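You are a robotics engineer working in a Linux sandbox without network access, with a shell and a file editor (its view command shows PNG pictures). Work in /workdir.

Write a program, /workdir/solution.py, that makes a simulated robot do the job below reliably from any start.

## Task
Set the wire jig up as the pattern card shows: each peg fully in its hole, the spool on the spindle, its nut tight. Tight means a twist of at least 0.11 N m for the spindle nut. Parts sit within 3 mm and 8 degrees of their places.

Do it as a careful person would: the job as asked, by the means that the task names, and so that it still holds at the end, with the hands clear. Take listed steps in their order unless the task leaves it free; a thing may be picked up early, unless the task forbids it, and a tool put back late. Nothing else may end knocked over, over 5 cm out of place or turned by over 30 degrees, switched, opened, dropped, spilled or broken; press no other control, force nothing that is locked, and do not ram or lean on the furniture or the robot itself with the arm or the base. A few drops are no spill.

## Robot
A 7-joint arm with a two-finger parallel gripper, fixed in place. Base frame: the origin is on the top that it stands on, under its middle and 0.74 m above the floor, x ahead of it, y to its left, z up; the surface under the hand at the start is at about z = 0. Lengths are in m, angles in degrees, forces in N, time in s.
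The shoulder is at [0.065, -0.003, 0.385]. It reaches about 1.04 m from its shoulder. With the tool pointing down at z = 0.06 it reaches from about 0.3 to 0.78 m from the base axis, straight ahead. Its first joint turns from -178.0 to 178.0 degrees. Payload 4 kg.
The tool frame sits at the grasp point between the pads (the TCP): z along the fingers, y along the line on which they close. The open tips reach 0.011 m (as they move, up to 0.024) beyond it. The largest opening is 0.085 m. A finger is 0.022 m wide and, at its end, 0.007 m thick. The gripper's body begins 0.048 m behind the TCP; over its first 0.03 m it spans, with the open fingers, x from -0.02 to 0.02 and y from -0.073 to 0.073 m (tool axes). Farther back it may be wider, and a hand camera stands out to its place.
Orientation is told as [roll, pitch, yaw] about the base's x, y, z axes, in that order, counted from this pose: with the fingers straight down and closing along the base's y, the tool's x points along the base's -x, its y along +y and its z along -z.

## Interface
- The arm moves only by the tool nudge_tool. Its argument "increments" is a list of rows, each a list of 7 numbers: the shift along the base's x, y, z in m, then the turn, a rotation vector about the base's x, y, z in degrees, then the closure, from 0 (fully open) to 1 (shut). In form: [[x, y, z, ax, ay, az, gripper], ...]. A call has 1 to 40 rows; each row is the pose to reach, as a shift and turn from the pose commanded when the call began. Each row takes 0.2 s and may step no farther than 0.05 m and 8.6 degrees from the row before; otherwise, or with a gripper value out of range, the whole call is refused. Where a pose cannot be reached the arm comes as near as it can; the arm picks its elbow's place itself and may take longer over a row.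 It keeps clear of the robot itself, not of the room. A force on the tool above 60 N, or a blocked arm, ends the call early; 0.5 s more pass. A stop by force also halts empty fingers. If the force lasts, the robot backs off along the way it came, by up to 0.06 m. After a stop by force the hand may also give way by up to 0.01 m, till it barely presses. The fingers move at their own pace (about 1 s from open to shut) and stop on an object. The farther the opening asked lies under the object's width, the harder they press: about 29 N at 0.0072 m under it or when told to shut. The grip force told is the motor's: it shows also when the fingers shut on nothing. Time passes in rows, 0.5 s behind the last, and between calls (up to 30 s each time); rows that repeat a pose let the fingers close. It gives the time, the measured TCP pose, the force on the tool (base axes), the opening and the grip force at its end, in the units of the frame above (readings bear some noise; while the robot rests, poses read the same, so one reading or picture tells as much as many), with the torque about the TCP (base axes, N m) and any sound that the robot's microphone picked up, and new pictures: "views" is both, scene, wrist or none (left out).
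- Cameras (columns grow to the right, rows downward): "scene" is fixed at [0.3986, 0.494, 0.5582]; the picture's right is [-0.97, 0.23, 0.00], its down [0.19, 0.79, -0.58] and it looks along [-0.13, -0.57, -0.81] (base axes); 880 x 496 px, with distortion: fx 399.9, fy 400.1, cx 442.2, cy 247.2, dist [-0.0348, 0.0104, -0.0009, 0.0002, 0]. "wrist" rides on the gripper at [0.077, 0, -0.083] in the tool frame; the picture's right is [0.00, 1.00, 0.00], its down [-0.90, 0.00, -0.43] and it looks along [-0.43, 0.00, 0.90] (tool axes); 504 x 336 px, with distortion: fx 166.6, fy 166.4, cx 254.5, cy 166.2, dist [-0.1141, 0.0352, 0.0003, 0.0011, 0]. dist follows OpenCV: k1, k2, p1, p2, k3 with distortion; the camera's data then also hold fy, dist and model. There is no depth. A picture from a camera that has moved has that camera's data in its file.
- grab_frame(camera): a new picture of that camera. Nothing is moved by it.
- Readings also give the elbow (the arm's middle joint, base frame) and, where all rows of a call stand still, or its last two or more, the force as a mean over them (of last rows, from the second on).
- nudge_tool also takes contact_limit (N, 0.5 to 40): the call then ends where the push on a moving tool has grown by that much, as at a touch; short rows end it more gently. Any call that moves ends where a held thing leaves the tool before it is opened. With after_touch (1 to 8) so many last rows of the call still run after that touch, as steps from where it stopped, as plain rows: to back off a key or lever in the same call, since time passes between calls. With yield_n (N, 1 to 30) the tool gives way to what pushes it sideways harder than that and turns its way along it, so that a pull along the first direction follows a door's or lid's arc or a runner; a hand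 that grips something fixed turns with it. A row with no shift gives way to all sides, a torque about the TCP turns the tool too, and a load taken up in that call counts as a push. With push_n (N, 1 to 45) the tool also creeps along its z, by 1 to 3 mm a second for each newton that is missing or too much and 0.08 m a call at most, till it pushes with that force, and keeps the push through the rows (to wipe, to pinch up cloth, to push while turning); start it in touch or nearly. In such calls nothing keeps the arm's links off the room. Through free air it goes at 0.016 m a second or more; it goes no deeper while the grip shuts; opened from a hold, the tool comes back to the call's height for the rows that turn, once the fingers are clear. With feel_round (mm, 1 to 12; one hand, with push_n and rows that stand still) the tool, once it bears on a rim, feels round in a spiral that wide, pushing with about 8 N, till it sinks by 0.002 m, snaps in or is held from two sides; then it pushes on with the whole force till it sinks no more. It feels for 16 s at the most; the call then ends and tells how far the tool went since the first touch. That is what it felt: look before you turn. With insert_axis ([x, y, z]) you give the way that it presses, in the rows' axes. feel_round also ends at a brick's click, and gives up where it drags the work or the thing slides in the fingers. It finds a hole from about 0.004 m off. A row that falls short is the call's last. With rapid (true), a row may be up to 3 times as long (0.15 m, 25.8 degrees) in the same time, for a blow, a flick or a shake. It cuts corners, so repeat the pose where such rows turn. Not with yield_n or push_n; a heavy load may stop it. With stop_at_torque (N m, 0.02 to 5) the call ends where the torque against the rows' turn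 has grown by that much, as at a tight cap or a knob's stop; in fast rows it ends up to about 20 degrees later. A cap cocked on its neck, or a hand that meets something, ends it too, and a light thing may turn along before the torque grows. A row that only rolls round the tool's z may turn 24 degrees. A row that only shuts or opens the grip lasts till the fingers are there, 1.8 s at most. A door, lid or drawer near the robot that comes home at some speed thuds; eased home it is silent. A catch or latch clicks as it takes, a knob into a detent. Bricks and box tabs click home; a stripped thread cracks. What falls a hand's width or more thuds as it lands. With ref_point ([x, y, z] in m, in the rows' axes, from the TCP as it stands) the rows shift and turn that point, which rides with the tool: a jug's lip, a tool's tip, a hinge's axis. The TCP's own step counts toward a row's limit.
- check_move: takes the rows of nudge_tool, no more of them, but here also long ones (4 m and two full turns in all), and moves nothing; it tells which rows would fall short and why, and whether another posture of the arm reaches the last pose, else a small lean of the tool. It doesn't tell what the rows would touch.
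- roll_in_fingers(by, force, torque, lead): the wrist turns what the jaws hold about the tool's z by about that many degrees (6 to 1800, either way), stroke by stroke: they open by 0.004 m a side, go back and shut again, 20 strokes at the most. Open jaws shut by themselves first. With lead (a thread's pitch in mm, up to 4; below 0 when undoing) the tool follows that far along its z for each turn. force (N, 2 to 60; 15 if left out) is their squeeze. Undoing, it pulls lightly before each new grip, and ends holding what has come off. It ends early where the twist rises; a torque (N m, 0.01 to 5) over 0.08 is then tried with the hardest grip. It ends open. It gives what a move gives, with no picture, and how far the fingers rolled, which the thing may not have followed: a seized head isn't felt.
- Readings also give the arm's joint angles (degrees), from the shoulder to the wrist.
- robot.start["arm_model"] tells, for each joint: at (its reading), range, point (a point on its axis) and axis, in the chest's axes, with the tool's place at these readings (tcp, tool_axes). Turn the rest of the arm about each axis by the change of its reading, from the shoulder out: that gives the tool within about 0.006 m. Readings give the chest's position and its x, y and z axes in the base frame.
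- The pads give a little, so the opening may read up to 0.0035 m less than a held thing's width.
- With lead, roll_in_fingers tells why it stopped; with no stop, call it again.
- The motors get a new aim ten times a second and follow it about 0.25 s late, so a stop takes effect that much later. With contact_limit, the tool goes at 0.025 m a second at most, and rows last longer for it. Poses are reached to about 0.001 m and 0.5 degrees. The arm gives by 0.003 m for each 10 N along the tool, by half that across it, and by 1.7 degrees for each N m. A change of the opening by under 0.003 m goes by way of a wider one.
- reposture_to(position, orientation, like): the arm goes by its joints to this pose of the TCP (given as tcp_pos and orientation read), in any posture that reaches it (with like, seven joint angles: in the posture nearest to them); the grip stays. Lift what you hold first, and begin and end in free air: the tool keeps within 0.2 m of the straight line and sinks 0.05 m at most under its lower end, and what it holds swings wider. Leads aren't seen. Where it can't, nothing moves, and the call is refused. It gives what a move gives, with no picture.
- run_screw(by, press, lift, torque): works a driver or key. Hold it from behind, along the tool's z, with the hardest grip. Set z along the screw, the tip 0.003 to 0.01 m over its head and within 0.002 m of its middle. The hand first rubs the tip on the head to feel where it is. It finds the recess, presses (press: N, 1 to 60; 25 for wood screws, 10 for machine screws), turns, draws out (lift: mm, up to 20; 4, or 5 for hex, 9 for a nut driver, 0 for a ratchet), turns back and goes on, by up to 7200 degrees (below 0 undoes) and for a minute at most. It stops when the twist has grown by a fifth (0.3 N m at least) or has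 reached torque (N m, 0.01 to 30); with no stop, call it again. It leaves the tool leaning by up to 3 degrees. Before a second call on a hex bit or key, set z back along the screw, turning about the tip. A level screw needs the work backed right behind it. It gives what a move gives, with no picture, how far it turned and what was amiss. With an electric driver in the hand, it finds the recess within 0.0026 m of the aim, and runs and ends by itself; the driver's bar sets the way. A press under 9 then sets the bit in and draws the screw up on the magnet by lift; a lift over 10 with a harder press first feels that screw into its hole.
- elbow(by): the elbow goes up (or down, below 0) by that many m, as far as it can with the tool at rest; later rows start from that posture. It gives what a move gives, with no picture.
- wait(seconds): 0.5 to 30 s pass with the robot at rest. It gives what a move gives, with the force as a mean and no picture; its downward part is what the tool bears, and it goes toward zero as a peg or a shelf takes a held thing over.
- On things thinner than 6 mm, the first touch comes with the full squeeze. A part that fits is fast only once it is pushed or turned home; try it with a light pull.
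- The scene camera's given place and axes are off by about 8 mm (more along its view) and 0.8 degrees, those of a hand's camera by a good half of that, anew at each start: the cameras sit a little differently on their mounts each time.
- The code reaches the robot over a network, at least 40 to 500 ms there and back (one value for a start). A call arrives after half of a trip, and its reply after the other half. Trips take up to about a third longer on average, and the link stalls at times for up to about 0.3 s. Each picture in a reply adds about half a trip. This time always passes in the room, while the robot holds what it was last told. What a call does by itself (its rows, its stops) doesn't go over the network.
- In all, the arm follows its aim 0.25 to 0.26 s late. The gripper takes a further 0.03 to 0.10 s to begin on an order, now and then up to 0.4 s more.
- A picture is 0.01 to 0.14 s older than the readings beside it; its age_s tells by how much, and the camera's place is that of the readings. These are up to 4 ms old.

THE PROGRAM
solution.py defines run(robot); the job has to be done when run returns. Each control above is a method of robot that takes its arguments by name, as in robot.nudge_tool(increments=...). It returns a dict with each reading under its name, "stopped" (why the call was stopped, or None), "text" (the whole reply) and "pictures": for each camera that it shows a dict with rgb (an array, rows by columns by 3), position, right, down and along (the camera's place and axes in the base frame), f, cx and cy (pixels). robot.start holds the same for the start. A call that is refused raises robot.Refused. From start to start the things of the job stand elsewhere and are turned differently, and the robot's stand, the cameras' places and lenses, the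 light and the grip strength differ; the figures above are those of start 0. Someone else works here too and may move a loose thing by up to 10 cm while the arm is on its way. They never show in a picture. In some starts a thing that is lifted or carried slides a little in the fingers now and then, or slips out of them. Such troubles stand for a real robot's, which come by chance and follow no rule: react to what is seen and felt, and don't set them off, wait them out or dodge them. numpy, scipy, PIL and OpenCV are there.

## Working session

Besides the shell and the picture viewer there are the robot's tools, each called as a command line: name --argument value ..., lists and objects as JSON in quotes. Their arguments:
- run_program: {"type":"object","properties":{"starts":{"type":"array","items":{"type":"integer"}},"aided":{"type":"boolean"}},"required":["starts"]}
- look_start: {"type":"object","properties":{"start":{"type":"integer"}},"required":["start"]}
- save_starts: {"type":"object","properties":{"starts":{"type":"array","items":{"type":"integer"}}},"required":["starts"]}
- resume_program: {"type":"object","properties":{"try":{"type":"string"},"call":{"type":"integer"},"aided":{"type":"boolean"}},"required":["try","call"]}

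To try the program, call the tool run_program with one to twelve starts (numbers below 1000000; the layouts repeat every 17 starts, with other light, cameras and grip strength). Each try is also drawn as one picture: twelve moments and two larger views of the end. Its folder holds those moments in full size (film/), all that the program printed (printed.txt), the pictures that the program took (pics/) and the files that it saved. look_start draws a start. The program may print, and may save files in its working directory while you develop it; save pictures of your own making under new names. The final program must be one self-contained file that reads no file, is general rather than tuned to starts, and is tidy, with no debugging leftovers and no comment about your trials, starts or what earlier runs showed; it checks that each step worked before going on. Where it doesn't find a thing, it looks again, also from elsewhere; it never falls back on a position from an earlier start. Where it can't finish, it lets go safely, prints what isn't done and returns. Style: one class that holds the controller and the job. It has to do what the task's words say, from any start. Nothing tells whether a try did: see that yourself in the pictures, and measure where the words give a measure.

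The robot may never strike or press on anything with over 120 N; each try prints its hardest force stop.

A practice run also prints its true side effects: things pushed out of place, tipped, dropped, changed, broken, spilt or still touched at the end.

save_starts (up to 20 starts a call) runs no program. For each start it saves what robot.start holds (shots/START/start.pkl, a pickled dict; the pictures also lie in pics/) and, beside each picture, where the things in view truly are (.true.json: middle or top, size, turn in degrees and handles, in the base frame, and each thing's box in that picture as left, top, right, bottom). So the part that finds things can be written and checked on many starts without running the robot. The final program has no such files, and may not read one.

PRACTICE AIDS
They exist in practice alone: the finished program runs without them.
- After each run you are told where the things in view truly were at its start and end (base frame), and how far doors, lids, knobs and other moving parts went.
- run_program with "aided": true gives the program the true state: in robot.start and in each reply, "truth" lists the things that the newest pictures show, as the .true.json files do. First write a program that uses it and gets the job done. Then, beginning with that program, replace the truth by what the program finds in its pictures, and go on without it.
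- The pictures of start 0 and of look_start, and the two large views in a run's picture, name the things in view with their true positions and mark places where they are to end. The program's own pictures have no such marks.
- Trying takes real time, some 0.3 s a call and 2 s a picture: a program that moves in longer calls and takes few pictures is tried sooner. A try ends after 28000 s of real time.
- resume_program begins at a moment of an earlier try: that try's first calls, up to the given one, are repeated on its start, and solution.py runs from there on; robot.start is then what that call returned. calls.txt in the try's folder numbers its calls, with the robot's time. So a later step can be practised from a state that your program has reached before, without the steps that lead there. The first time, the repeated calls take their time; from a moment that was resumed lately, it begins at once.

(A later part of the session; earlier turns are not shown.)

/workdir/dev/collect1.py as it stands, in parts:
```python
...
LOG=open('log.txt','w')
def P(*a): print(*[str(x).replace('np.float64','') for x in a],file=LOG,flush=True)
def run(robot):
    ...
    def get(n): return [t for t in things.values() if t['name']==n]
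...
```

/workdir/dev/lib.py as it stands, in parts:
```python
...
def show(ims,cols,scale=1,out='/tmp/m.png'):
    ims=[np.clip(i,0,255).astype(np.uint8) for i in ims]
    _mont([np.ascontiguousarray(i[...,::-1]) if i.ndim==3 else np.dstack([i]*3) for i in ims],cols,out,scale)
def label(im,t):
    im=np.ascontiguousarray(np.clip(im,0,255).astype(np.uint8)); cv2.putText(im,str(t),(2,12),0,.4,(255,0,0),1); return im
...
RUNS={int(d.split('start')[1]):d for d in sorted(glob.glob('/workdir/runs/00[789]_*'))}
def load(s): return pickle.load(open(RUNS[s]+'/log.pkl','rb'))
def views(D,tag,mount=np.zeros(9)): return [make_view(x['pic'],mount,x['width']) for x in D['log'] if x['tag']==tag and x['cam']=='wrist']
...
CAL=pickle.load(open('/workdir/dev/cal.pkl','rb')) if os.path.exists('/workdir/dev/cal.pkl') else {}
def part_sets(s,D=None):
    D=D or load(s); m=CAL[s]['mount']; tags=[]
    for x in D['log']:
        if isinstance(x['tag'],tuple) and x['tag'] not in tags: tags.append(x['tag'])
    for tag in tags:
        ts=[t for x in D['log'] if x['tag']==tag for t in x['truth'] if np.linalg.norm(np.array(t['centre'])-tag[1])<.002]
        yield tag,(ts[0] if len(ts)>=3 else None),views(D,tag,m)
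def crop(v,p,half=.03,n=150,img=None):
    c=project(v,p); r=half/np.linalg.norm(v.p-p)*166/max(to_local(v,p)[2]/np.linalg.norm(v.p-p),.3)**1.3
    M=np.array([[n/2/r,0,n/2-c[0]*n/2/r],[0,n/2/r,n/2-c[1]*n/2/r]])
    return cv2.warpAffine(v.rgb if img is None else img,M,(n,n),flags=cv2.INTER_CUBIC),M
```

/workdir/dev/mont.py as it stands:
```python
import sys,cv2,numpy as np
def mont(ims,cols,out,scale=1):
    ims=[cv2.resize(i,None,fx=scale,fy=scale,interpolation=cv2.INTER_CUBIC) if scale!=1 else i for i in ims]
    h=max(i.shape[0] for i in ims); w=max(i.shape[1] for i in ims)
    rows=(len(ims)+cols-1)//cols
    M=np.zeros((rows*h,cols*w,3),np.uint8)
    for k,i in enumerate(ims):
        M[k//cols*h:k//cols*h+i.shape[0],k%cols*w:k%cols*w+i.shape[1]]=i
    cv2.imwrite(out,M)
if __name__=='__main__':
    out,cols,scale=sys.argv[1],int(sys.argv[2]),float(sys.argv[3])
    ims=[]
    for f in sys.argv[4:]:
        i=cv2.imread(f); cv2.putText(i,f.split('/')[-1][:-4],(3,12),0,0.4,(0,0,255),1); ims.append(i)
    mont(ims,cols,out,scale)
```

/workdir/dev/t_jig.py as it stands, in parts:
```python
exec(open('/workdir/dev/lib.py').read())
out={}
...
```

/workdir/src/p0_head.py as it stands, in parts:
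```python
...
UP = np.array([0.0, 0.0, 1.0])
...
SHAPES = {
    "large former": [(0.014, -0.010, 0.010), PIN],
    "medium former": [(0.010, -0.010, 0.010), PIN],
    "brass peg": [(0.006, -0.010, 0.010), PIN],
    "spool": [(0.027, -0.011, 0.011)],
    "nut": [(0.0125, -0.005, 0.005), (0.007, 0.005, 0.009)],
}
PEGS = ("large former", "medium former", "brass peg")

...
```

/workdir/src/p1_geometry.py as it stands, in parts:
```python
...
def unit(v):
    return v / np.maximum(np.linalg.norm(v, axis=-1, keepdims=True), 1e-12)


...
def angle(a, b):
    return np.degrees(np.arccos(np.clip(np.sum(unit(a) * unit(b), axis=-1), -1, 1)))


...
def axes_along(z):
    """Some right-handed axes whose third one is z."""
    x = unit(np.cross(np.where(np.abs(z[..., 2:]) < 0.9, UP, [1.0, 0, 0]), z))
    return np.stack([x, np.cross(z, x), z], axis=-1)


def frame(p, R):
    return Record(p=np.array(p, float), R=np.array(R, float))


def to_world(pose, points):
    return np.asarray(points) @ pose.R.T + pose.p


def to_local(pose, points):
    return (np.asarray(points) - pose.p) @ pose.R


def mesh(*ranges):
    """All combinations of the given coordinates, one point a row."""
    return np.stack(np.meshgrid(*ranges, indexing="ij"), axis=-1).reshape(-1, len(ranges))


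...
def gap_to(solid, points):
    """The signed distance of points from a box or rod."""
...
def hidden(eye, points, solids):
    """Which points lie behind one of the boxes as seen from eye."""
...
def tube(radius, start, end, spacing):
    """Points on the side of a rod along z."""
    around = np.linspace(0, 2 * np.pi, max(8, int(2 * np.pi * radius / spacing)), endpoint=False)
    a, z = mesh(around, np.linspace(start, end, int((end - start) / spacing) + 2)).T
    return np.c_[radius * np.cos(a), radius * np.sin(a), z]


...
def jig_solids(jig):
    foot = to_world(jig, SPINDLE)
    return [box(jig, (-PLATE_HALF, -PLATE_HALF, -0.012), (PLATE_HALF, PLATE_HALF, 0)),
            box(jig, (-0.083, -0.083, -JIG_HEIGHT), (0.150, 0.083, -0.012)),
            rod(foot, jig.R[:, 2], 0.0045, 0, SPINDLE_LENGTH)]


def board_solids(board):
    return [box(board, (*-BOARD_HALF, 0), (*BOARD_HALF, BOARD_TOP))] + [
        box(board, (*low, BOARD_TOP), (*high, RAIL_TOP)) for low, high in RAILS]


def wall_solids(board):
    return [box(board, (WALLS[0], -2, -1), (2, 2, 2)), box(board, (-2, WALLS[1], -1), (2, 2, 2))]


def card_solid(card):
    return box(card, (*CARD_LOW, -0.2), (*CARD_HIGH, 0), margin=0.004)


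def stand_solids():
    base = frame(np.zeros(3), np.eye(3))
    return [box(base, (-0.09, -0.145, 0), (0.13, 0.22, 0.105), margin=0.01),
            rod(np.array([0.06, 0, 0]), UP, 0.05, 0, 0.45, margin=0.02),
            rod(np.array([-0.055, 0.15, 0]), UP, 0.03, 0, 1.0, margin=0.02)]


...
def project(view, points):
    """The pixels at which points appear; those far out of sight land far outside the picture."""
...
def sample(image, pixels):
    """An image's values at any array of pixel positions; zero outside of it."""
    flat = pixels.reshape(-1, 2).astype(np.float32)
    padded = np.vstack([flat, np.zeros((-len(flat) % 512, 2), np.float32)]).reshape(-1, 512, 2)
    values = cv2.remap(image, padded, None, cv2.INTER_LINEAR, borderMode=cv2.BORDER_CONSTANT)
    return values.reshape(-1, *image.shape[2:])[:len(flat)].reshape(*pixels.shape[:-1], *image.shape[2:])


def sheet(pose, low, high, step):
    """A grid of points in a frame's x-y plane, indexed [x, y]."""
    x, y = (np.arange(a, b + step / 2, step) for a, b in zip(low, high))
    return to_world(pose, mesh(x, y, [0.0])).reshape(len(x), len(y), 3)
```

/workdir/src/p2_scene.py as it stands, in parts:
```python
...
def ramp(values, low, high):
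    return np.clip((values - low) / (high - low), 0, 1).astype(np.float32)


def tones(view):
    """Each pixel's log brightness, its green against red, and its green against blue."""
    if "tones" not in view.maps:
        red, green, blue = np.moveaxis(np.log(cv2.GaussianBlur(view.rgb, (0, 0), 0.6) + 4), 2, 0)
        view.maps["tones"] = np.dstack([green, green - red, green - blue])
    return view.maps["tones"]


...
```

View /tmp/m.png

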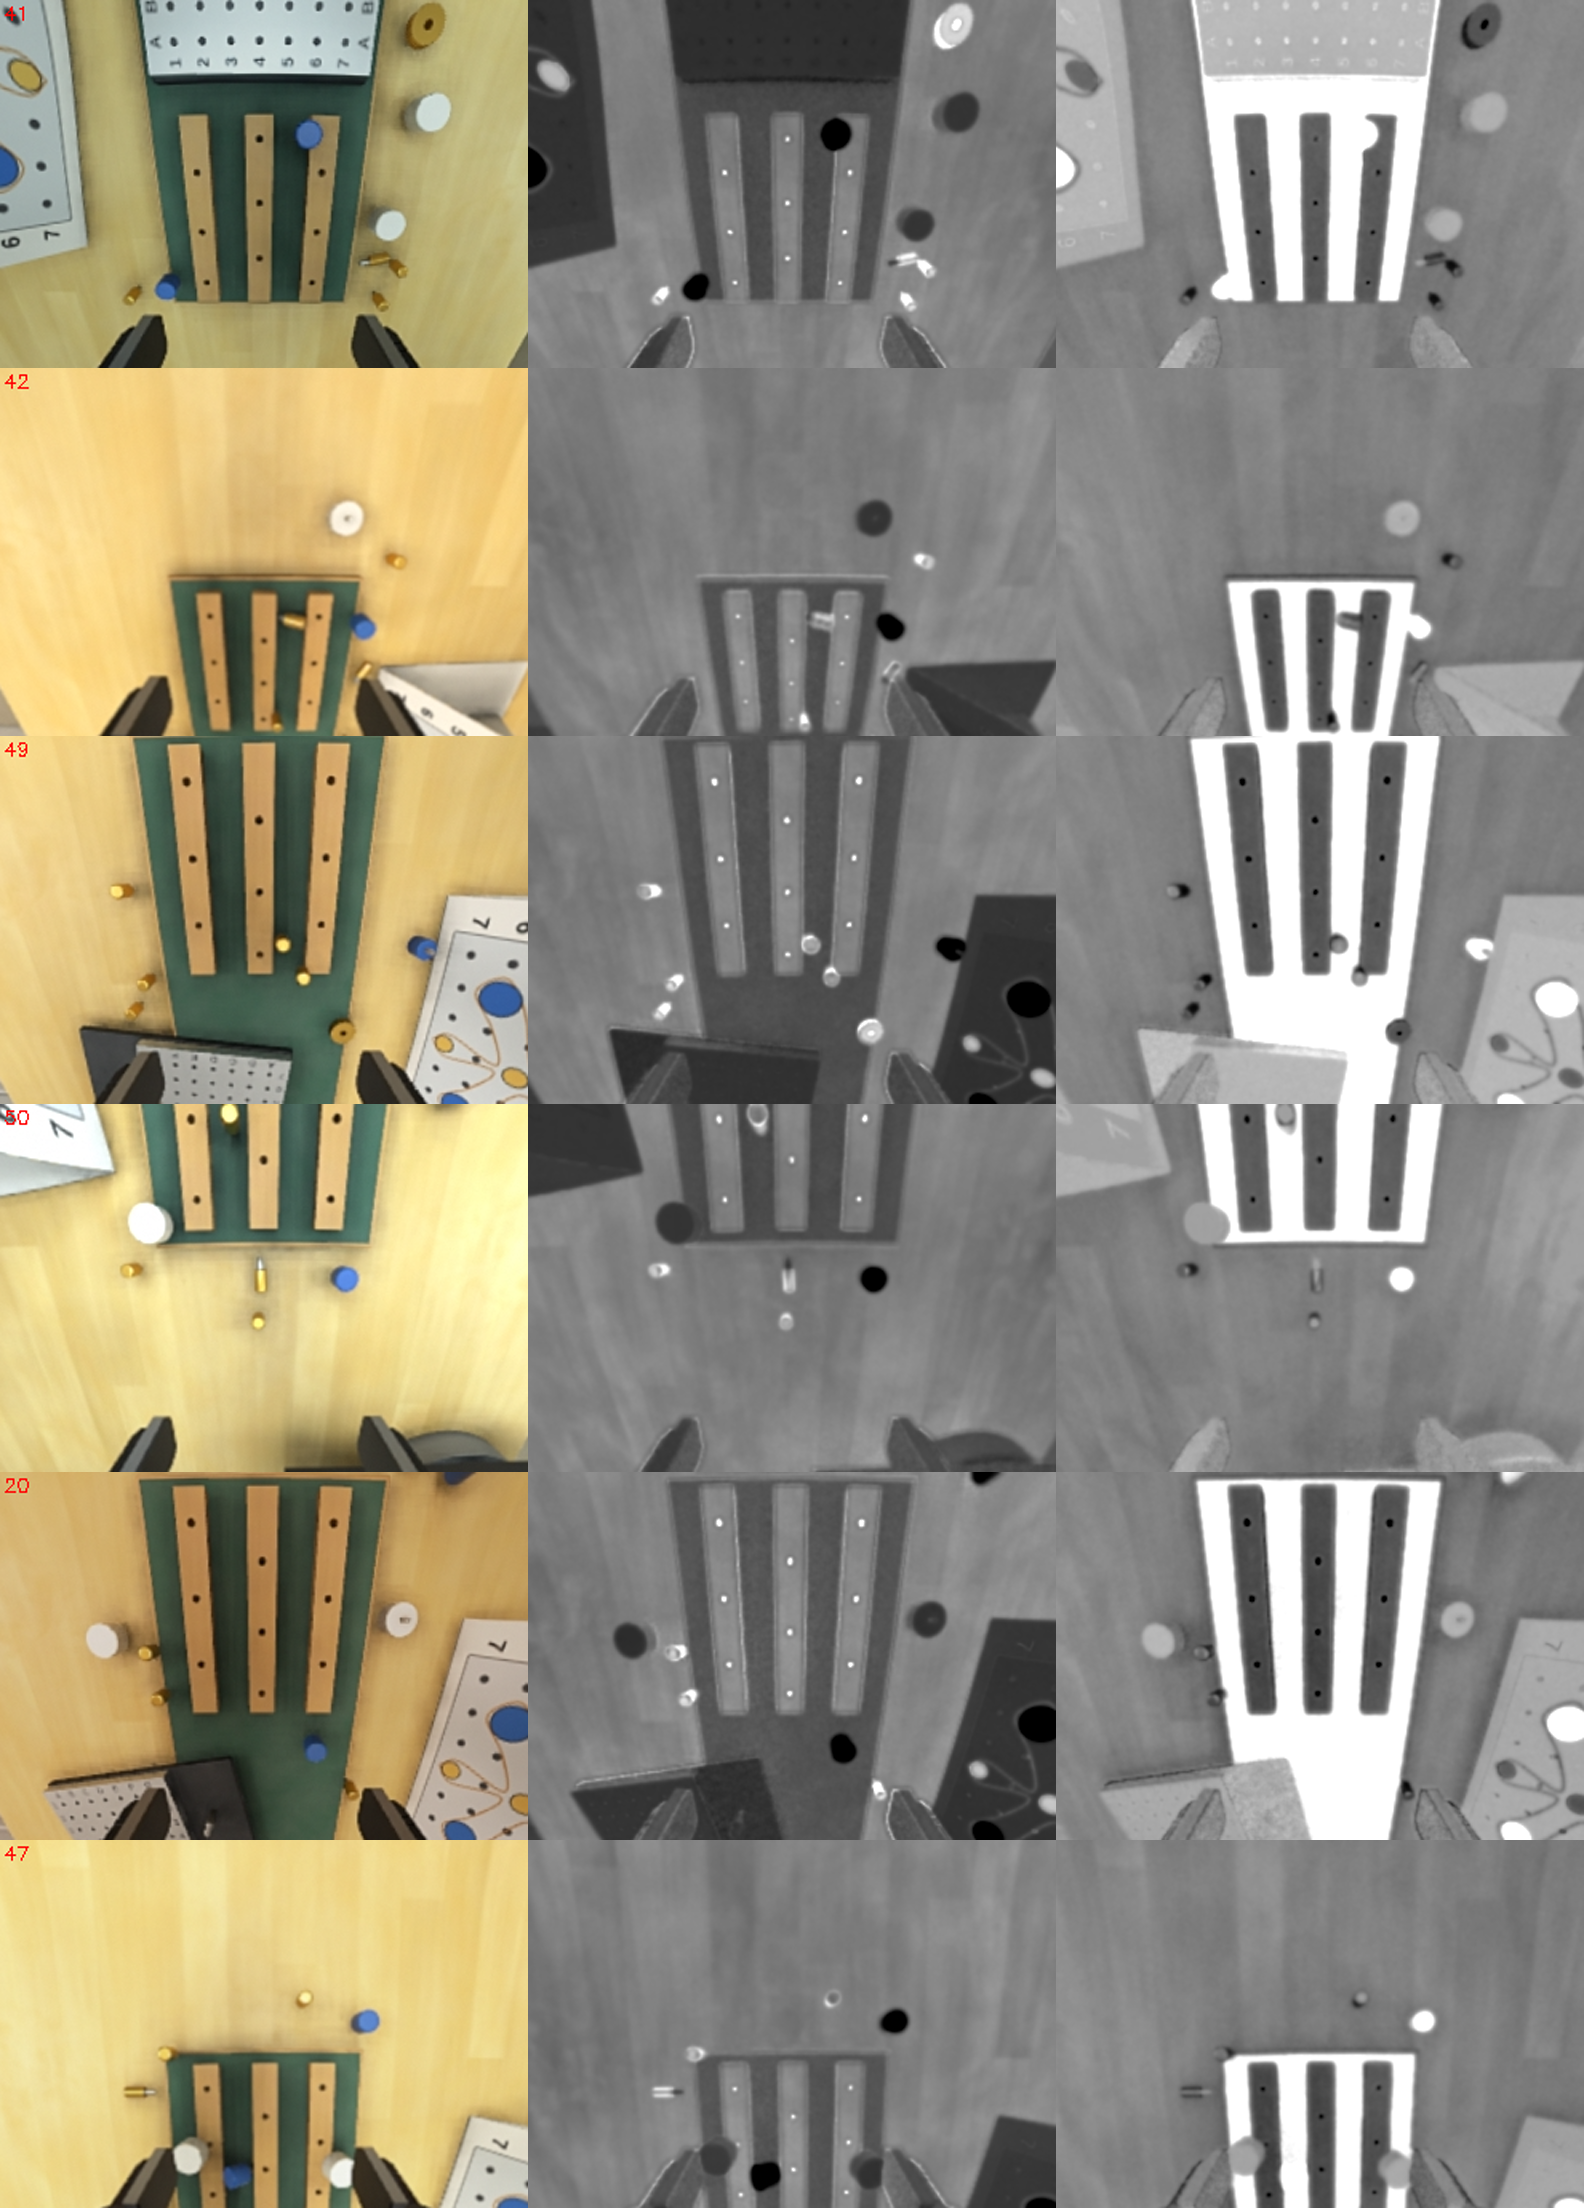

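```bash
cd /workdir && cat > src/p3_parts.py <<'E'
# ---------------------------------------------------------------- finding the loose parts

def paints(view):
    """How white, how blue and how brassy each pixel is, judged against the bench's wood."""
    if "paints" not in view.maps:
        tone = tones(view)
        woody = (np.abs(tone[..., 2] - 0.43) < 0.17) & (np.abs(tone[..., 1] + 0.12) < 0.14) & (view.free > 0)
        wood = np.median(tone[woody], axis=0) if woody.sum() > 500 else np.array([5.1, -0.12, 0.43])
        light, against_red, against_blue = np.moveaxis(tone - wood, 2, 0)
        blue = ramp(-against_blue, 0.55, 0.8)
        white = (ramp(-against_blue, 0.08, 0.22) * ramp(against_blue, -0.65, -0.5)
                 * ramp(-against_red, -0.36, -0.26) * ramp(light, -1.2, -0.8))
        view.maps["paints"] = np.dstack([white, blue, ramp(against_blue, 0.08, 0.3) * ramp(light, -2.0, -1.0)])
    return view.maps["paints"]


def sight_lines(view, every):
    """The direction in which every so manieth pixel looks."""
    height, width = view.free.shape
    pixels = mesh(np.arange(0.0, height, every), np.arange(0.0, width, every))[:, ::-1] + (every - 1) / 2
    flat = cv2.undistortPoints(((pixels - view.centre) / view.focal)[:, None], np.eye(3), view.dist)[:, 0]
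    return unit(np.c_[flat, np.ones(len(flat))] @ view.R.T).reshape(-(-height // every), -1, 3)


def backdrop_free(view, solids):
    """One where the picture shows neither the hand nor one of the solids."""
    covered = hidden(view.p, view.p + 2 * sight_lines(view, 2), solids).astype(np.uint8)
    covered = cv2.dilate(covered, np.ones((3, 3), np.uint8))
    return view.free * (1 - cv2.resize(covered, view.free.shape[::-1], interpolation=cv2.INTER_NEAREST))


def disc_mean(values, radius):
    span = np.arange(-int(radius) - 1, int(radius) + 2)
    disc = ramp(radius - np.hypot(*np.meshgrid(span, span)), -0.5, 0.5)
    return cv2.filter2D(values, -1, disc / disc.sum())


def spot_parts(views, pose, low, high, backdrops, blockers):
    """Rough sightings of parts over a patch of the bench, by the colours on which the pictures agree."""
    step, heights = 0.002, np.arange(0.006, 0.042, 0.004)
    ground = sheet(pose, low, high, step)
    images = [np.dstack([paints(view), np.ones_like(view.free)]) * backdrop_free(view, backdrops)[..., None]
              for view in views]
    scores = {kind: [] for kind in SHAPES}
    for height in heights:
        points = ground + UP * height
        total = sum(sample(image, project(view, points))
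                    * np.minimum((0.3 / np.linalg.norm(points - view.p, axis=-1, keepdims=True)) ** 2, 2).astype(np.float32)
                    for view, image in zip(views, images))
        colours = total[..., :3] / (total[..., 3:] + 0.3)
        vacant = np.all([gap_to(solid, points) > 0.002 for solid in blockers], axis=0)
        for kind, layers in scores.items():
            radius, paint = SHAPES[kind][0][0] / step, np.ascontiguousarray(colours[..., PAINT[kind]])
            inner, outer = disc_mean(paint, radius + 3), disc_mean(paint, radius + 6)
            around = (outer * (radius + 6) ** 2 - inner * (radius + 3) ** 2) / (6 * radius + 27)
            layers.append((disc_mean(paint, radius * 0.95) - around) * vacant)
    found = []
    for kind, least in (("spool", 0.4), ("large former", 0.3), ("medium former", 0.3), ("nut", 0.4), ("brass peg", 0.2)):
        score = np.array(scores[kind])
        best = score.max(axis=0)
        peaks = np.argwhere((best == ndimage.maximum_filter(best, 5)) & (best > least))
        for x, y in sorted(peaks, key=lambda at: -best[tuple(at)]):
            part = Record(kind=kind, p=ground[x, y] + UP * heights[score[:, x, y].argmax()], axis=-UP,
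                          margin=0.008, score=best[x, y])
            if not any(overlap(part, other) for other in found):
                found.append(part)
    return found


def overlap(part, other):
    return np.linalg.norm((part.p - other.p)[:2]) < 0.8 * (SHAPES[part.kind][0][0] + SHAPES[other.kind][0][0]) + 0.002


def dot(a, b):
    return np.sum(a * b, axis=-1, keepdims=True)


def outline(piece, eye, middles, axes):
    """A rod's edges as seen from eye, for many poses: points, outward normals and lengths.

    They come as the near face's far rim, its near rim, the far face's near rim, and the two sides.
    """
    radius, start, end = piece
    middles, half = (middles + axes * (start + end) / 2)[:, None], (end - start) / 2
    ray = unit(middles - eye)
    away = axes[:, None] * np.where(dot(ray, axes[:, None]) < 0, -1, 1)
    side = unit(np.cross(away, ray + 1e-9))
    back, arc = np.cross(side, away), ((np.arange(RIM) + 0.5) * np.pi / RIM)[:, None]
    rim = np.cos(arc) * side + np.sin(arc) * back
    normal = np.cross(np.cos(arc) * back - np.sin(arc) * side, ray)
    length = np.linalg.norm(normal, axis=-1) * radius * np.pi / RIM
    normal = unit(normal) * np.sign(dot(normal, rim))
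    flank = np.resize([1.0, -1.0], (RIM, 1)) * side
    height = (np.arange(RIM) + 0.5)[:, None] * 2 / RIM - 1
    points = [radius * rim - half * away, -radius * rim - half * away, half * away - radius * rim,
              radius * flank + half * height * away]
    lengths = [length] * 3 + [np.broadcast_to(dot(ray, back)[..., 0] * 4 * half / RIM, length.shape)]
    return (middles[:, None] + np.stack(points, axis=1), np.stack([normal, -normal, -normal, flank], axis=1),
            np.stack(lengths, axis=1))


def likeness(kind, views, middles, axes):
    """How well each of many poses of a part explains the edges and colours in the pictures."""
    head, total = SHAPES[kind][0], 0.0
    framed = np.array([1, 1, 1, 0] if kind == "spool" else [1, 0, 1, 1])[:, None]
    sharp = np.array([1, 1, 1, 0] if kind == "spool" else [1, 0.6, 1, 1])[:, None]
    for view in views:
        def across(points, normals, depth):
            inner, outer = (sample(view.cues, project(view, points + sign * depth * normals)) for sign in (-1, 1))
            change = np.linalg.norm(inner[..., :3] - outer[..., :3], axis=-1)
            return change / (change + 0.25), inner[..., 3] - outer[..., 3]

        points, normals, lengths = outline(head, view.p, middles, axes)
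        lengths = lengths * sample(view.free, project(view, points))
        edge, colour = across(points, normals, 0.0008)
        colour = (colour + across(points, normals, 0.0025)[1]) * sample(view.plain, project(view, points))
        score = np.sum(lengths * (sharp * (edge - 0.15) + 0.4 * framed * colour), axis=(1, 2))
        for piece in SHAPES[kind][1:]:
            points, normals, lengths = outline(piece, view.p, middles, axes)
            ray = unit(points - view.p)
            beyond, slope = dot(points - middles[:, None, None], axes[:, None, None]), dot(ray, axes[:, None, None])
            crossing = points - ray * (beyond - head[2]) / np.maximum(slope, 1e-3)
            off_axis = np.linalg.norm(crossing - (middles + axes * head[2])[:, None, None], axis=-1)
            shown = np.where(slope[..., 0] > 0, ramp(off_axis - head[0], 0, 0.001), 1)
            shown = shown * sample(view.free, project(view, points)) * ~hidden(view.p, points, view.screens)
            score += np.sum((lengths * shown * (across(points, normals, 0.0008)[0] - 0.25))[:, [0, 2, 3]], axis=(1, 2))
        total = total + score
    return total / (len(views) * (2 * np.pi * head[0] + 2 * (head[2] - head[1])))


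def resting_gap(kind, middles, axes, supports):
    """How far each of many poses of a part hovers over (or, below zero, sinks into) what could bear it."""
    rims = np.vstack([tube(radius, start, end, max(radius / 2, 0.005)) for radius, start, end in SHAPES[kind]])
    points = middles[:, None] + rims @ np.swapaxes(axes_along(axes), 1, 2)
    return np.min([points[..., 2]] + [gap_to(solid, points) for solid in supports], axis=(0, 2))


def climb(score, middles, axes, shifts, tilts, rounds, keep, random):
    """Improves many poses by shrinking random steps, dropping the worse ones as it goes."""
    values = score(middles, axes)
    for k in range(rounds):
        order = np.argsort(-values)[:max(keep, int(len(values) * 0.8))]
        middles, axes, values = middles[order], axes[order], values[order]
        tries, shrink = max(2, 160 // len(values)), 0.07 ** (k / rounds)
        noise = random.normal(size=(2, tries, len(values), 3)) * random.uniform(0, 1.5, (2, tries, len(values), 1)) * shrink
        moved, turned = middles + noise[0] * shifts, unit(axes + noise[1] * tilts)
        trial = score(moved.reshape(-1, 3), turned.reshape(-1, 3)).reshape(tries, -1)
        pick = trial.argmax(axis=0), np.arange(len(values))
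        better = (trial[pick] > values)[:, None]
        middles, axes = np.where(better, moved[pick], middles), np.where(better, turned[pick], axes)
        values = np.maximum(values, trial[pick])
    return values.max(), middles[values.argmax()], axes[values.argmax()]


def prepare(views, kind, backdrops, screens):
    for view in views:
        view.cues = np.dstack([tones(view) * np.float32([0.6, 1.2, 1.0]), paints(view)[..., PAINT[kind]]])
        view.plain, view.screens = backdrop_free(view, backdrops), screens


def fit_part(guess, views, supports, backdrops):
    """A part's pose from close pictures. It is taken to stand or lie flat where that fits as well."""
    kind, random = guess.kind, np.random.default_rng(0)
    supports = [solid for solid in supports if gap_to(solid, guess.p) < 0.045]
    prepare(views, kind, backdrops, [solid for solid in supports if not solid.round])

    def score(middles, axes):
        gap = resting_gap(kind, middles, axes, supports)
        return likeness(kind, views, middles, axes) - 40 * np.maximum(np.abs(gap) - 0.0015, 0)

    axes = unit(random.normal(size=(400, 3)))
    best = climb(score, guess.p + random.normal(size=axes.shape) * 0.003, axes, 0.003, 0.3, 24, 6, random)
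    radius, top, bottom = SHAPES[kind][0][0], -SHAPES[kind][0][1], SHAPES[kind][-1][2]
    floors = {0.0} | {round(solid.p[2] + solid.half[2], 4) for solid in supports if not solid.round and solid.R[2, 2] > 0.9999}
    level = np.array([1.0, 1.0, 0.0])
    options = [best]
    for floor, (height, axis) in product(floors, ((bottom, -UP), (top, UP), (radius, None))):
        if abs(floor + height - best[1][2]) < 0.008:
            middles = best[1] * level + UP * (floor + height) + random.normal(size=(24, 3)) * level * 0.002
            axes = unit(random.normal(size=(24, 3)) * level) if axis is None else np.tile(axis, (24, 1))
            value, *pose = climb(score, middles, axes, 0.002 * level, 0.3 * level * (axis is None), 12, 3, random)
            options.append((value * 1.04, *pose))
    value, middle, axis = max(options, key=lambda option: option[0])
    if kind == "spool":
        axis = axis * -np.sign(axis[2] + 1e-9)
    return Record(kind=kind, p=middle, axis=axis, margin=0.0015, score=value)


E
python - <<'E'
p='/workdir/src/p0_head.py'; s=open(p).read()
s=s.replace('''PEGS = (''','''PAINT = {"large former": 0, "spool": 0, "medium former": 1, "brass peg": 2, "nut": 2}     # white, blue, brass
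RIM = 12                                        # points compared along each edge of an outline
PEGS = (''')
open(p,'w').write(s)
open('/workdir/dev/lib.py','a').write('''NAMES={'copper spool':'spool','spindle nut':'nut'}
def true_parts(D,tags=('high','survey','scene','card')):
    out=[]
    for x in D['log']:
        if x['tag'] in tags:
            for t in x['truth']:
                n=NAMES.get(t['name'],t['name'])
                if n in SHAPES and not any(o['kind']==n and np.linalg.norm(o['c']-t['centre'])<.004 for o in out): out.append(dict(kind=n,c=np.array(t['centre']),tilt=t['tilt'],yaw=t['yaw']))
    return out
def env(s):
    c=CAL[s]; b=c['board']
    back=[card_solid(c['card'])]+jig_solids(c['jig'])[:2]+stand_solids()[:2]+wall_solids(b)
    return b,back,board_solids(b)+jig_solids(c['jig'])
def centre_of(p):
    sh=SHAPES[p.kind]; return p.p+p.axis*(sh[0][1]+sh[-1][2])/2
''')
E
cat > dev/t_spot.py <<'E'
exec(open('/workdir/dev/lib.py').read())
for s in [int(a) for a in sys.argv[1:]] or RUNS:
    D=load(s); m=CAL[s]['mount']; b,back,sup=env(s)
    V=views(D,'high',m)+views(D,'survey',m)
    t0=time.time(); F=spot_parts(V,b,(-.47,-.3),(.47,.24),back,sup); T=true_parts(D); txt=[]
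    for f in F:
        d=[np.linalg.norm((t['c']-f.p)[:2]) if t['kind']==f.kind else 9 for t in T]; k=np.argmin(d)
        if d[k]<.012: T[k]['hit']=1; txt.append('%s%.2f/%d'%(f.kind[0],f.score,d[k]*1000))
        else: txt.append('FALSE-%s%.2f%s'%(f.kind[0],f.score,to_local(b,f.p)))
    print(s,round(time.time()-t0),' '.join(txt),'MISS',[(t['kind'],to_local(b,t['c'])) for t in T if 'hit' not in t])
E
python dev/t_spot.py
```

```text
18 5 s0.83/1 FALSE-s0.42[-0.248 -0.162  0.01 ] FALSE-s0.40[-0.204 -0.086  0.038] m0.77/0 m0.73/1 n0.86/1 FALSE-n0.41[-0.142 -0.136  0.014] b0.78/3 b0.62/0 b0.54/2 b0.54/1 MISS [('large former', array([-0.203, -0.093,  0.028])), ('large former', array([-0.246, -0.151,  0.016])), ('brass peg', array([-0.14 , -0.134,  0.016]))]
20 5 s0.78/3 l0.88/0 l0.38/4 m0.87/0 b0.81/1 b0.66/1 b0.62/1 FALSE-b0.21[ 0.24  -0.1    0.006] MISS [('medium former', array([-0.292,  0.143,  0.016])), ('brass peg', array([-0.3  ,  0.109,  0.016])), ('brass peg', array([-0.022,  0.093,  0.028])), ('nut', array([ 0.277, -0.004,  0.019]))]
34 5 s0.59/9 l0.87/1 l0.48/3 m0.79/1 m0.78/0 n0.77/1 FALSE-n0.43[-0.216 -0.11   0.018] b0.80/1 b0.78/1 b0.75/0 MISS [('brass peg', array([-0.243,  0.13 ,  0.016])), ('brass peg', array([-0.217, -0.108,  0.016]))]
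36 4 s0.78/1 FALSE-s0.45[-0.244 -0.024  0.018] l0.84/0 FALSE-l0.45[ 0.196 -0.146  0.038] m0.80/5 m0.78/1 FALSE-n0.40[-0.3   -0.122  0.018] b0.81/2 b0.70/0 FALSE-b0.41[ 0.25  -0.044  0.038] MISS [('large former', array([-0.246, -0.028,  0.026])), ('brass peg', array([-0.028,  0.124,  0.006])), ('brass peg', array([-0.276,  0.12 ,  0.016])), ('brass peg', array([-0.299, -0.121,  0.016])), ('nut', array([ 0.246, -0.062,  0.019]))]
37 5 s0.83/3 l0.87/0 l0.74/3 m0.86/0 m0.50/6 b0.79/1 b0.75/1 b0.71/0 FALSE-b0.51[-0.29   0.108  0.038] MISS [('brass peg', array([-0.302,  0.109,  0.016])), ('brass peg', array([-0.024,  0.093,  0.028])), ('nut', array([ 0.275, -0.004,  0.019]))]
38 5 s0.84/0 FALSE-s0.41[-0.338  0.002  0.006] l0.72/2 m0.89/1 m0.78/3 n0.77/0 FALSE-n0.41[ 0.078 -0.126  0.018] b0.80/1 b0.74/1 b0.73/2 b0.66/1 FALSE-b0.26[-0.088 -0.1    0.006] MISS [('large former', array([-0.326,  0.002,  0.016])), ('brass peg', array([ 0.077, -0.124,  0.016]))]
39 5 s0.83/1 FALSE-s0.45[-0.256  0.026  0.018] l0.84/2 FALSE-l0.30[ 0.004 -0.138  0.026] m0.79/1 n0.55/2 FALSE-n0.43[-0.246 -0.112  0.018] b0.80/2 b0.63/0 b0.32/1 FALSE-b0.21[ 0.124 -0.118  0.038] MISS [('large former', array([-0.25 ,  0.023,  0.025])), ('medium former', array([ 0.002, -0.138,  0.016])), ('brass peg', array([-0.274,  0.115,  0.006])), ('brass peg', array([-0.247, -0.11 ,  0.016]))]
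40 5 s0.55/2 l0.84/0 l0.83/1 FALSE-l0.36[ 0.164 -0.078  0.038] m0.68/2 m0.65/1 n0.73/2 FALSE-n0.49[-0.23  -0.118  0.018] b0.60/1 b0.53/1 b0.31/3 MISS [('brass peg', array([-0.231, -0.117,  0.016])), ('brass peg', array([-0.238,  0.117,  0.016]))]
41 5 s0.90/1 FALSE-s0.43[-0.108 -0.148  0.006] FALSE-s0.41[-0.188 -0.11   0.03 ] m0.83/1 m0.63/8 n0.85/1 FALSE-n0.49[-0.284 -0.13   0.018] FALSE-n0.47[-0.24  -0.128  0.006] FALSE-n0.42[ 0.112 -0.136  0.014] FALSE-b0.50[-0.26   0.132  0.038] MISS [('large former', array([-0.103, -0.135,  0.016])), ('large former', array([-0.196, -0.117,  0.016])), ('brass peg', array([-0.241, -0.119,  0.006])), ('brass peg', array([-0.274,  0.136,  0.016])), ('brass peg', array([-0.243, -0.139,  0.016])), ('brass peg', array([-0.283, -0.128,  0.016])), ('brass peg', array([ 0.11 , -0.132,  0.016]))]
42 5 s0.83/4 FALSE-s0.44[-0.07  -0.164  0.006] l0.84/0 FALSE-l0.35[ 0.286 -0.3    0.038] FALSE-l0.32[ 0.21  -0.3    0.038] m0.81/0 m0.55/1 n0.63/3 b0.57/9 FALSE-b0.50[-0.294  0.118  0.038] b0.48/0 b0.48/4 b0.43/5 MISS [('large former', array([-0.072, -0.15 ,  0.016])), ('brass peg', array([-0.069,  0.11 ,  0.016]))]
43 5 s0.74/2 FALSE-s0.41[-0.018  0.074  0.026] m0.78/0 m0.75/0 b0.80/0 b0.70/0 b0.68/2 b0.51/0 b0.45/1 FALSE-b0.22[-0.28   0.052  0.038] MISS [('large former', array([-0.023,  0.068,  0.028])), ('large former', array([0.081, 0.158, 0.016])), ('nut', array([0.244, 0.093, 0.019]))]
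44 5 s0.77/5 l0.89/2 FALSE-l0.31[-0.354  0.004  0.014] m0.75/1 b0.75/2 b0.75/0 b0.61/1 b0.42/3 b0.37/5 FALSE-b0.35[-0.208  0.102  0.038] MISS [('large former', array([-0.303,  0.115,  0.016])), ('medium former', array([-0.354,  0.003,  0.016])), ('nut', array([0.319, 0.03 , 0.007]))]
45 5 s0.51/10 FALSE-s0.42[-0.264 -0.166  0.01 ] FALSE-s0.42[-0.208 -0.09   0.026] m0.78/4 b0.79/1 b0.56/0 b0.55/5 FALSE-b0.51[-0.268  0.118  0.038] b0.51/1 FALSE-b0.49[-0.28   0.122  0.022] MISS [('large former', array([-0.262, -0.152,  0.016])), ('large former', array([-0.207, -0.089,  0.028])), ('medium former', array([-0.282,  0.174,  0.01 ])), ('brass peg', array([-0.292,  0.12 ,  0.006])), ('nut', array([ 0.252, -0.036,  0.019]))]
46 5 s0.87/10 FALSE-s0.45[-0.344  0.012  0.006] FALSE-s0.44[-0.272 -0.092  0.038] FALSE-l0.33[-0.064  0.108  0.038] m0.47/2 n0.68/2 FALSE-n0.48[-0.214 -0.13   0.018] FALSE-n0.46[-0.124 -0.126  0.006] b0.78/1 b0.43/4 b0.31/2 MISS [('large former', array([-0.332,  0.013,  0.016])), ('large former', array([-0.276, -0.094,  0.028])), ('medium former', array([-0.066,  0.111,  0.016])), ('brass peg', array([-0.127, -0.119,  0.006])), ('brass peg', array([-0.215, -0.128,  0.016]))]
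47 5 s0.56/6 FALSE-s0.43[-0.196 -0.078  0.022] FALSE-s0.42[-0.184  0.076  0.03 ] m0.91/4 n0.48/0 b0.74/6 b0.70/1 b0.64/2 b0.56/6 b0.40/3 MISS [('large former', array([-0.179,  0.067,  0.03 ])), ('large former', array([-0.196, -0.067,  0.03 ])), ('medium former', array([-0.314,  0.091,  0.016]))]
48 5 s0.85/0 FALSE-s0.40[-0.2   -0.188  0.006] FALSE-l0.34[-0.258  0.11   0.034] m0.78/1 m0.73/2 FALSE-n0.51[-0.262 -0.142  0.018] b0.78/1 b0.77/1 b0.56/6 b0.33/2 FALSE-b0.27[-0.24  -0.1    0.006] FALSE-b0.20[-0.3    0.014  0.038] MISS [('large former', array([-0.199, -0.179,  0.016])), ('large former', array([-0.267,  0.119,  0.016])), ('brass peg', array([-0.261, -0.141,  0.016])), ('nut', array([ 0.269, -0.024,  0.019]))]
49 6 s0.80/3 l0.86/1 l0.86/1 m0.76/1 b0.74/1 b0.73/3 b0.71/2 b0.46/1 FALSE-b0.45[-0.042  0.078  0.022] b0.34/2 MISS [('medium former', array([-0.128,  0.154,  0.016])), ('nut', array([-0.043,  0.082,  0.019]))]
50 5 FALSE-s0.45[-0.276  0.086  0.03 ] l0.84/7 m0.76/0 m0.73/0 n0.46/2 b0.78/9 b0.69/1 b0.66/1 FALSE-b0.51[-0.292  0.112  0.038] b0.48/5 b0.38/0 FALSE-b0.21[ 0.174 -0.13   0.038] MISS [('large former', array([-0.272,  0.088,  0.028])), ('spool', array([0.264, 0.107, 0.02 ]))]
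```

```bash
cd /workdir && python - <<'E'
p='/workdir/src/p3_parts.py'; s=open(p).read()
s=s.replace('''    covered = hidden(view.p, view.p + 2 * sight_lines(view, 2), solids).astype(np.uint8)
''','''    rays = sight_lines(view, 2)
    covered = hidden(view.p, view.p + rays * view.p[2] / np.maximum(-rays[..., 2:], 0.1), solids).astype(np.uint8)
''')
s=s.replace('''ramp(light, -1.2, -0.8))
''','''ramp(light, -1.2, -0.8) * (1 - cv2.dilate(blue, np.ones((5, 5)))))
''')
s=s.replace('''            inner, outer = disc_mean(paint, radius + 3), disc_mean(paint, radius + 6)
            around = (outer * (radius + 6) ** 2 - inner * (radius + 3) ** 2) / (6 * radius + 27)
''','''            near, far = radius + 1.5, radius + 4.5
            around = (disc_mean(paint, far) * far ** 2 - disc_mean(paint, near) * near ** 2) / (far ** 2 - near ** 2)
''')
a=s.index("    found = []"); b=s.index("def overlap")
s=s[:a]+'''    sightings, found = [], []
    for kind, score in scores.items():
        best, level = np.max(score, axis=0), np.argmax(score, axis=0)
        peaks = np.argwhere((best == ndimage.maximum_filter(best, 5)) & (best > 0.22))
        sightings += [Record(kind=kind, p=ground[x, y] + UP * heights[level[x, y]], axis=-UP, margin=0.008,
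                             score=best[x, y]) for x, y in peaks]
    for part in sorted(sightings, key=lambda part: -part.score):
        if not any(overlap(part, other) for other in found):
            found.append(part)
    return found


'''+s[b:]
open(p,'w').write(s)
E
python dev/t_spot.py
```

```text
18 6 n0.85/1 l0.79/1 l0.78/3 s0.76/0 m0.75/0 b0.75/3 b0.73/2 m0.72/1 b0.65/2 b0.60/3 b0.52/2 FALSE-b0.27[ 0.048 -0.112  0.038] MISS []
20 5 l0.85/0 l0.84/0 m0.83/0 n0.80/1 b0.79/0 s0.77/1 m0.71/1 b0.65/1 b0.62/1 b0.62/0 b0.60/0 FALSE-l0.58[-0.178  0.196  0.006] FALSE-l0.31[-0.176  0.24   0.038] MISS []
34 5 l0.79/1 l0.78/1 m0.78/1 m0.78/0 b0.77/1 b0.76/1 n0.74/2 b0.74/1 b0.73/1 b0.72/0 s0.56/0 FALSE-b0.23[-0.23  -0.096  0.038] MISS []
36 5 l0.81/1 l0.81/4 m0.79/5 m0.76/1 b0.75/8 b0.75/2 b0.71/1 b0.71/1 s0.70/1 b0.67/0 n0.62/1 b0.57/5 FALSE-b0.41[-0.284  0.108  0.038] MISS []
37 6 m0.83/0 n0.82/0 l0.82/0 l0.80/2 s0.77/1 b0.76/1 m0.73/1 b0.72/1 b0.69/0 b0.67/1 b0.60/0 FALSE-l0.31[ 0.18  -0.112  0.038] MISS []
38 5 m0.87/1 l0.82/1 s0.79/0 n0.79/0 m0.77/3 l0.77/1 b0.74/1 b0.73/1 b0.72/0 b0.72/2 b0.63/1 MISS []
39 5 l0.83/1 l0.82/2 b0.80/0 m0.78/1 s0.77/1 b0.76/2 b0.74/1 b0.74/5 m0.73/2 b0.63/0 n0.62/2 MISS []
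40 6 n0.83/0 l0.82/0 l0.78/3 b0.75/0 m0.70/0 s0.68/1 m0.65/1 b0.65/1 b0.57/1 b0.56/1 b0.34/1 FALSE-b0.28[-0.25   0.106  0.038] FALSE-b0.28[ 0.226 -0.022  0.038] MISS []
41 6 s0.86/2 n0.84/1 l0.82/3 m0.80/1 m0.80/0 l0.75/1 b0.75/2 b0.69/2 b0.68/0 b0.66/5 b0.65/1 FALSE-b0.44[-0.028 -0.11   0.038] FALSE-b0.31[-0.224 -0.114  0.03 ] FALSE-b0.31[-0.282 -0.114  0.038] FALSE-b0.28[-0.298 -0.14   0.006] b0.26/9 MISS []
42 7 m0.81/1 l0.81/1 l0.80/0 m0.80/0 s0.75/2 b0.71/1 n0.68/1 b0.56/1 b0.55/0 b0.53/11 FALSE-b0.34[0.224 0.108 0.038] FALSE-l0.34[ 0.286 -0.3    0.038] b0.28/6 MISS []
43 6 n0.79/3 b0.78/0 l0.77/0 m0.76/0 m0.74/0 l0.74/1 b0.73/1 b0.66/1 b0.64/1 s0.63/5 b0.47/1 FALSE-b0.23[-0.282  0.052  0.038] MISS []
44 6 l0.81/1 m0.74/1 b0.74/0 n0.72/0 b0.72/2 l0.71/0 b0.71/2 s0.70/2 m0.66/1 b0.59/1 b0.40/3 FALSE-b0.22[-0.234  0.096  0.038] MISS []
45 5 m0.79/4 m0.78/4 l0.78/0 l0.75/1 b0.74/1 b0.72/1 b0.69/8 s0.69/3 b0.60/9 b0.55/2 FALSE-m0.51[-0.288  0.152  0.038] n0.51/0 b0.48/11 MISS []
46 6 l0.80/2 s0.77/10 m0.76/0 b0.75/1 b0.73/1 m0.70/2 b0.70/8 l0.69/2 b0.66/1 n0.66/2 FALSE-b0.39[ 0.038 -0.118  0.038] b0.38/9 b0.28/2 FALSE-b0.27[-0.106 -0.112  0.038] FALSE-b0.25[-0.2    0.1    0.006] MISS []
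47 6 m0.86/4 l0.80/2 l0.74/2 s0.72/4 m0.69/1 b0.67/6 b0.67/1 n0.65/1 b0.61/1 b0.55/6 b0.38/1 MISS []
48 6 s0.81/0 l0.81/1 m0.77/1 l0.76/1 b0.74/1 b0.74/1 m0.72/2 b0.71/1 b0.62/0 b0.50/8 n0.48/1 FALSE-b0.26[-0.24  -0.1    0.006] FALSE-b0.24[-0.272 -0.128  0.038] FALSE-n0.24[ 0.292 -0.024  0.006] MISS []
49 6 l0.84/1 l0.83/1 s0.81/3 m0.75/1 b0.70/1 m0.67/2 n0.66/3 b0.66/2 b0.65/3 b0.49/1 b0.37/2 MISS []
50 5 l0.75/3 m0.74/0 b0.73/7 s0.72/11 m0.72/0 l0.69/1 b0.65/3 b0.65/1 b0.64/2 n0.45/2 b0.37/0 FALSE-b0.27[-0.288  0.112  0.038] FALSE-b0.22[ 0.146 -0.136  0.038] MISS []
```

```bash
cd /workdir && python - <<'E'
p='/workdir/src/p3_parts.py'; s=open(p).read()
s=s.replace('''        if not any(overlap(part, other) for other in found):
            found.append(part)
    return found
''','''        radius = SHAPES[part.kind][0][0]
        discs = [project(view, to_world(frame(part.p, axes_along(unit(part.p - view.p))), tube(radius, 0, 0, 0.002)))
                 for view in views]
        left = sum(sample(image, 0.6 * disc + 0.4 * disc.mean(axis=0)).mean(axis=0) for image, disc in zip(images, discs))
        if left[PAINT[part.kind]] > 0.2 * (left[3] + 0.3) and not any(overlap(part, other) for other in found):
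            found.append(part)
            for image, disc in zip(images, discs):
                grown = disc + (disc - disc.mean(axis=0)) * 0.006 / radius
                claimed = cv2.fillConvexPoly(np.zeros(image.shape[:2], np.uint8), grown.clip(-999, 1999).astype(np.int32), 1)
                image[claimed > 0, :3] = 0
    return found
''')
open(p,'w').write(s)
open('/workdir/dev/lib.py','a').write('''def draw(v,part,half=.03,n=150):
    im,M=crop(v,part.p,half,n); im=np.ascontiguousarray(np.clip(im,0,255).astype(np.uint8))
    for piece in SHAPES[part.kind]:
        for u in project(v,outline(piece,v.p,part.p[None],part.axis[None])[0]).reshape(-1,2):
            x,y=M@[*u,1]
            if 0<=x<n-1 and 0<=y<n-1: im[int(round(y)),int(round(x))]=(255,0,255)
    return im
''')
E
cat > dev/t_fit.py <<'E'
exec(open('/workdir/dev/lib.py').read())
R=[]
for s in [int(a) for a in sys.argv[2:]] or RUNS:
    D=load(s); b,back,sup=env(s)
    for tag,t,V in part_sets(s,D):
        if not t or len(V)<3: continue
        t0=time.time(); c=np.array(t['centre'])
        F=[f for f in spot_parts(V,frame(c*[1,1,0],np.eye(3)),(-.06,-.06),(.06,.06),back,sup) if f.kind==tag[0]]
        if not F: print(s,tag,'NOT SPOTTED'); continue
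        g=min(F,key=lambda f:np.linalg.norm(f.p-c)); t1=time.time()
        p=fit_part(g,V,sup,back); e=(centre_of(p)-c)*1000; tilt=angle(p.axis,-UP)
        R.append(dict(s=s,kind=p.kind,e=e,tilt=tilt,tt=t['tilt'],score=p.score,gs=g.score,ims=[draw(v,p) for v in V],t=(t1-t0,time.time()-t1),part=p))
pickle.dump(R,open(sys.argv[1],'wb'))
E
cat > dev/r_fit.py <<'E'
exec(open('/workdir/dev/lib.py').read())
R=sum([pickle.load(open(f,'rb')) for f in ('/tmp/f1.pkl','/tmp/f2.pkl')],[])
for k in SHAPES:
    X=[r for r in R if r['kind']==k]; e=np.array([r['e'] for r in X])
    print(k,len(X),'med err',np.median(np.abs(e),0).round(2),'zbias',np.median(e[:,2]).round(1),'score',np.percentile([r['score'] for r in X],[0,10,50]).round(2),'spot',np.percentile([r['gs'] for r in X],[0,10,50]).round(2),np.mean([r['t'] for r in X],0))
bad=[r for r in R if np.hypot(*r['e'][:2])>1.5 or abs(r['e'][2])>2 or abs(r['tilt']-r['tt'])>4]
ims=[]
for r in bad:
    print(r['s'],r['kind'],r['e'].round(1),round(r['tilt']),r['tt'],round(r['score'],2)); ims+=[label(i,f"{r['s']} {r['tt']}>{r['tilt']:.0f}") for i in r['ims']]
print('tilted',[(r['tt'],round(r['tilt'])) for r in R if r['tt']>1])
if ims: show(ims[:96],12)
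E
cat > dev/fit.sh <<'E'
export OMP_NUM_THREADS=1 OPENBLAS_NUM_THREADS=1
python dev/t_fit.py /tmp/f1.pkl 18 20 34 36 37 38 39 40 41 & python dev/t_fit.py /tmp/f2.pkl 42 43 44 45 46 47 48 49 50; wait; python dev/r_fit.py
E
time bash dev/fit.sh
```

```text
Still running in the background as job /tmp/bash_jobs.1000/bf260319cebd (pid 2466).
```

```bash
cat /tmp/bash_jobs.1000/bf260319cebd/stdout /tmp/bash_jobs.1000/bf260319cebd/stderr | sed 's/np.float64//g'
```

```text
large former 36 med err [0.46 0.38 0.5 ] zbias -0.5 score [0.76 0.8  0.88] spot [0.68 0.81 0.86] [0.622 5.564]
medium former 36 med err [0.49 0.44 1.67] zbias -1.7 score [0.71 0.76 0.84] spot [0.75 0.82 0.86] [0.626 5.111]
brass peg 90 med err [0.37 0.38 0.5 ] zbias -0.5 score [0.71 0.81 0.9 ] spot [0.58 0.67 0.76] [0.633 5.795]
spool 17 med err [0.33 0.46 0.06] zbias 0.0 score [1.02 1.05 1.16] spot [0.7  0.77 0.84] [0.651 2.917]
nut 17 med err [0.43 0.39 0.  ] zbias 0.0 score [0.89 0.98 1.05] spot [0.63 0.7  0.8 ] [0.636 5.822]
36 brass peg [-0.2 -1.6 -0.7] 93 90 1.03
37 medium former [ 1.6  0.1 -1.9] 2 0 0.82
37 large former [ 1.5 -0.4 -0.5] 180 180 0.98
39 large former [-1.6 -0.  -0.4] 39 40 1.01
40 large former [ 1.2 -1.1 -0.5] 0 0 0.79
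41 medium former [ 0.8  1.5 -0.4] 3 5 0.98
44 large former [ 1.5 -0.1 -0.5] 0 0 0.86
44 nut [ 1.6 -0.4 -0. ] 0 0 1.05
45 brass peg [ 0.5 -8.3  5.3] 127 60 0.93
46 medium former [ 1.1  1.3 -1.9] 6 0 0.84
47 brass peg [-0.3 -1.6 -0.5] 0 0 0.83
47 medium former [ 0.8 -0.8 -1.9] 5 0 0.74
47 brass peg [ 0.4 -0.4 -2.7] 1 0 0.95
48 medium former [ 0.2 -0.2 -3.1] 1 0 0.71
48 medium former [ 0.2  0.1 -2. ] 1 0 0.72
48 brass peg [ 0.2  0.2 -2.1] 1 0 0.87
49 brass peg [ 0.7 -1.4 -1.9] 0 0 0.82
49 brass peg [-0.3 -1.4 10.3] 175 4 0.8
tilted [(180, 180), (10, 8), (180, 180), (90, 93), (34, 33), (103, 101), (180, 180), (5, 5), (90, 90), (40, 39), (5, 3), (90, 90), (90, 90), (4, 6), (61, 63), (180, 180), (90, 90), (180, 180), (180, 180), (4, 4), (60, 127), (90, 90), (90, 91), (90, 90), (90, 90), (8, 6), (49, 48), (10, 9), (90, 92), (19, 17), (180, 178), (90, 90), (4, 175), (180, 180), (90, 90), (90, 90), (20, 18)]

real	10m1.010s
user	17m56.474s
sys	0m1.732s
```

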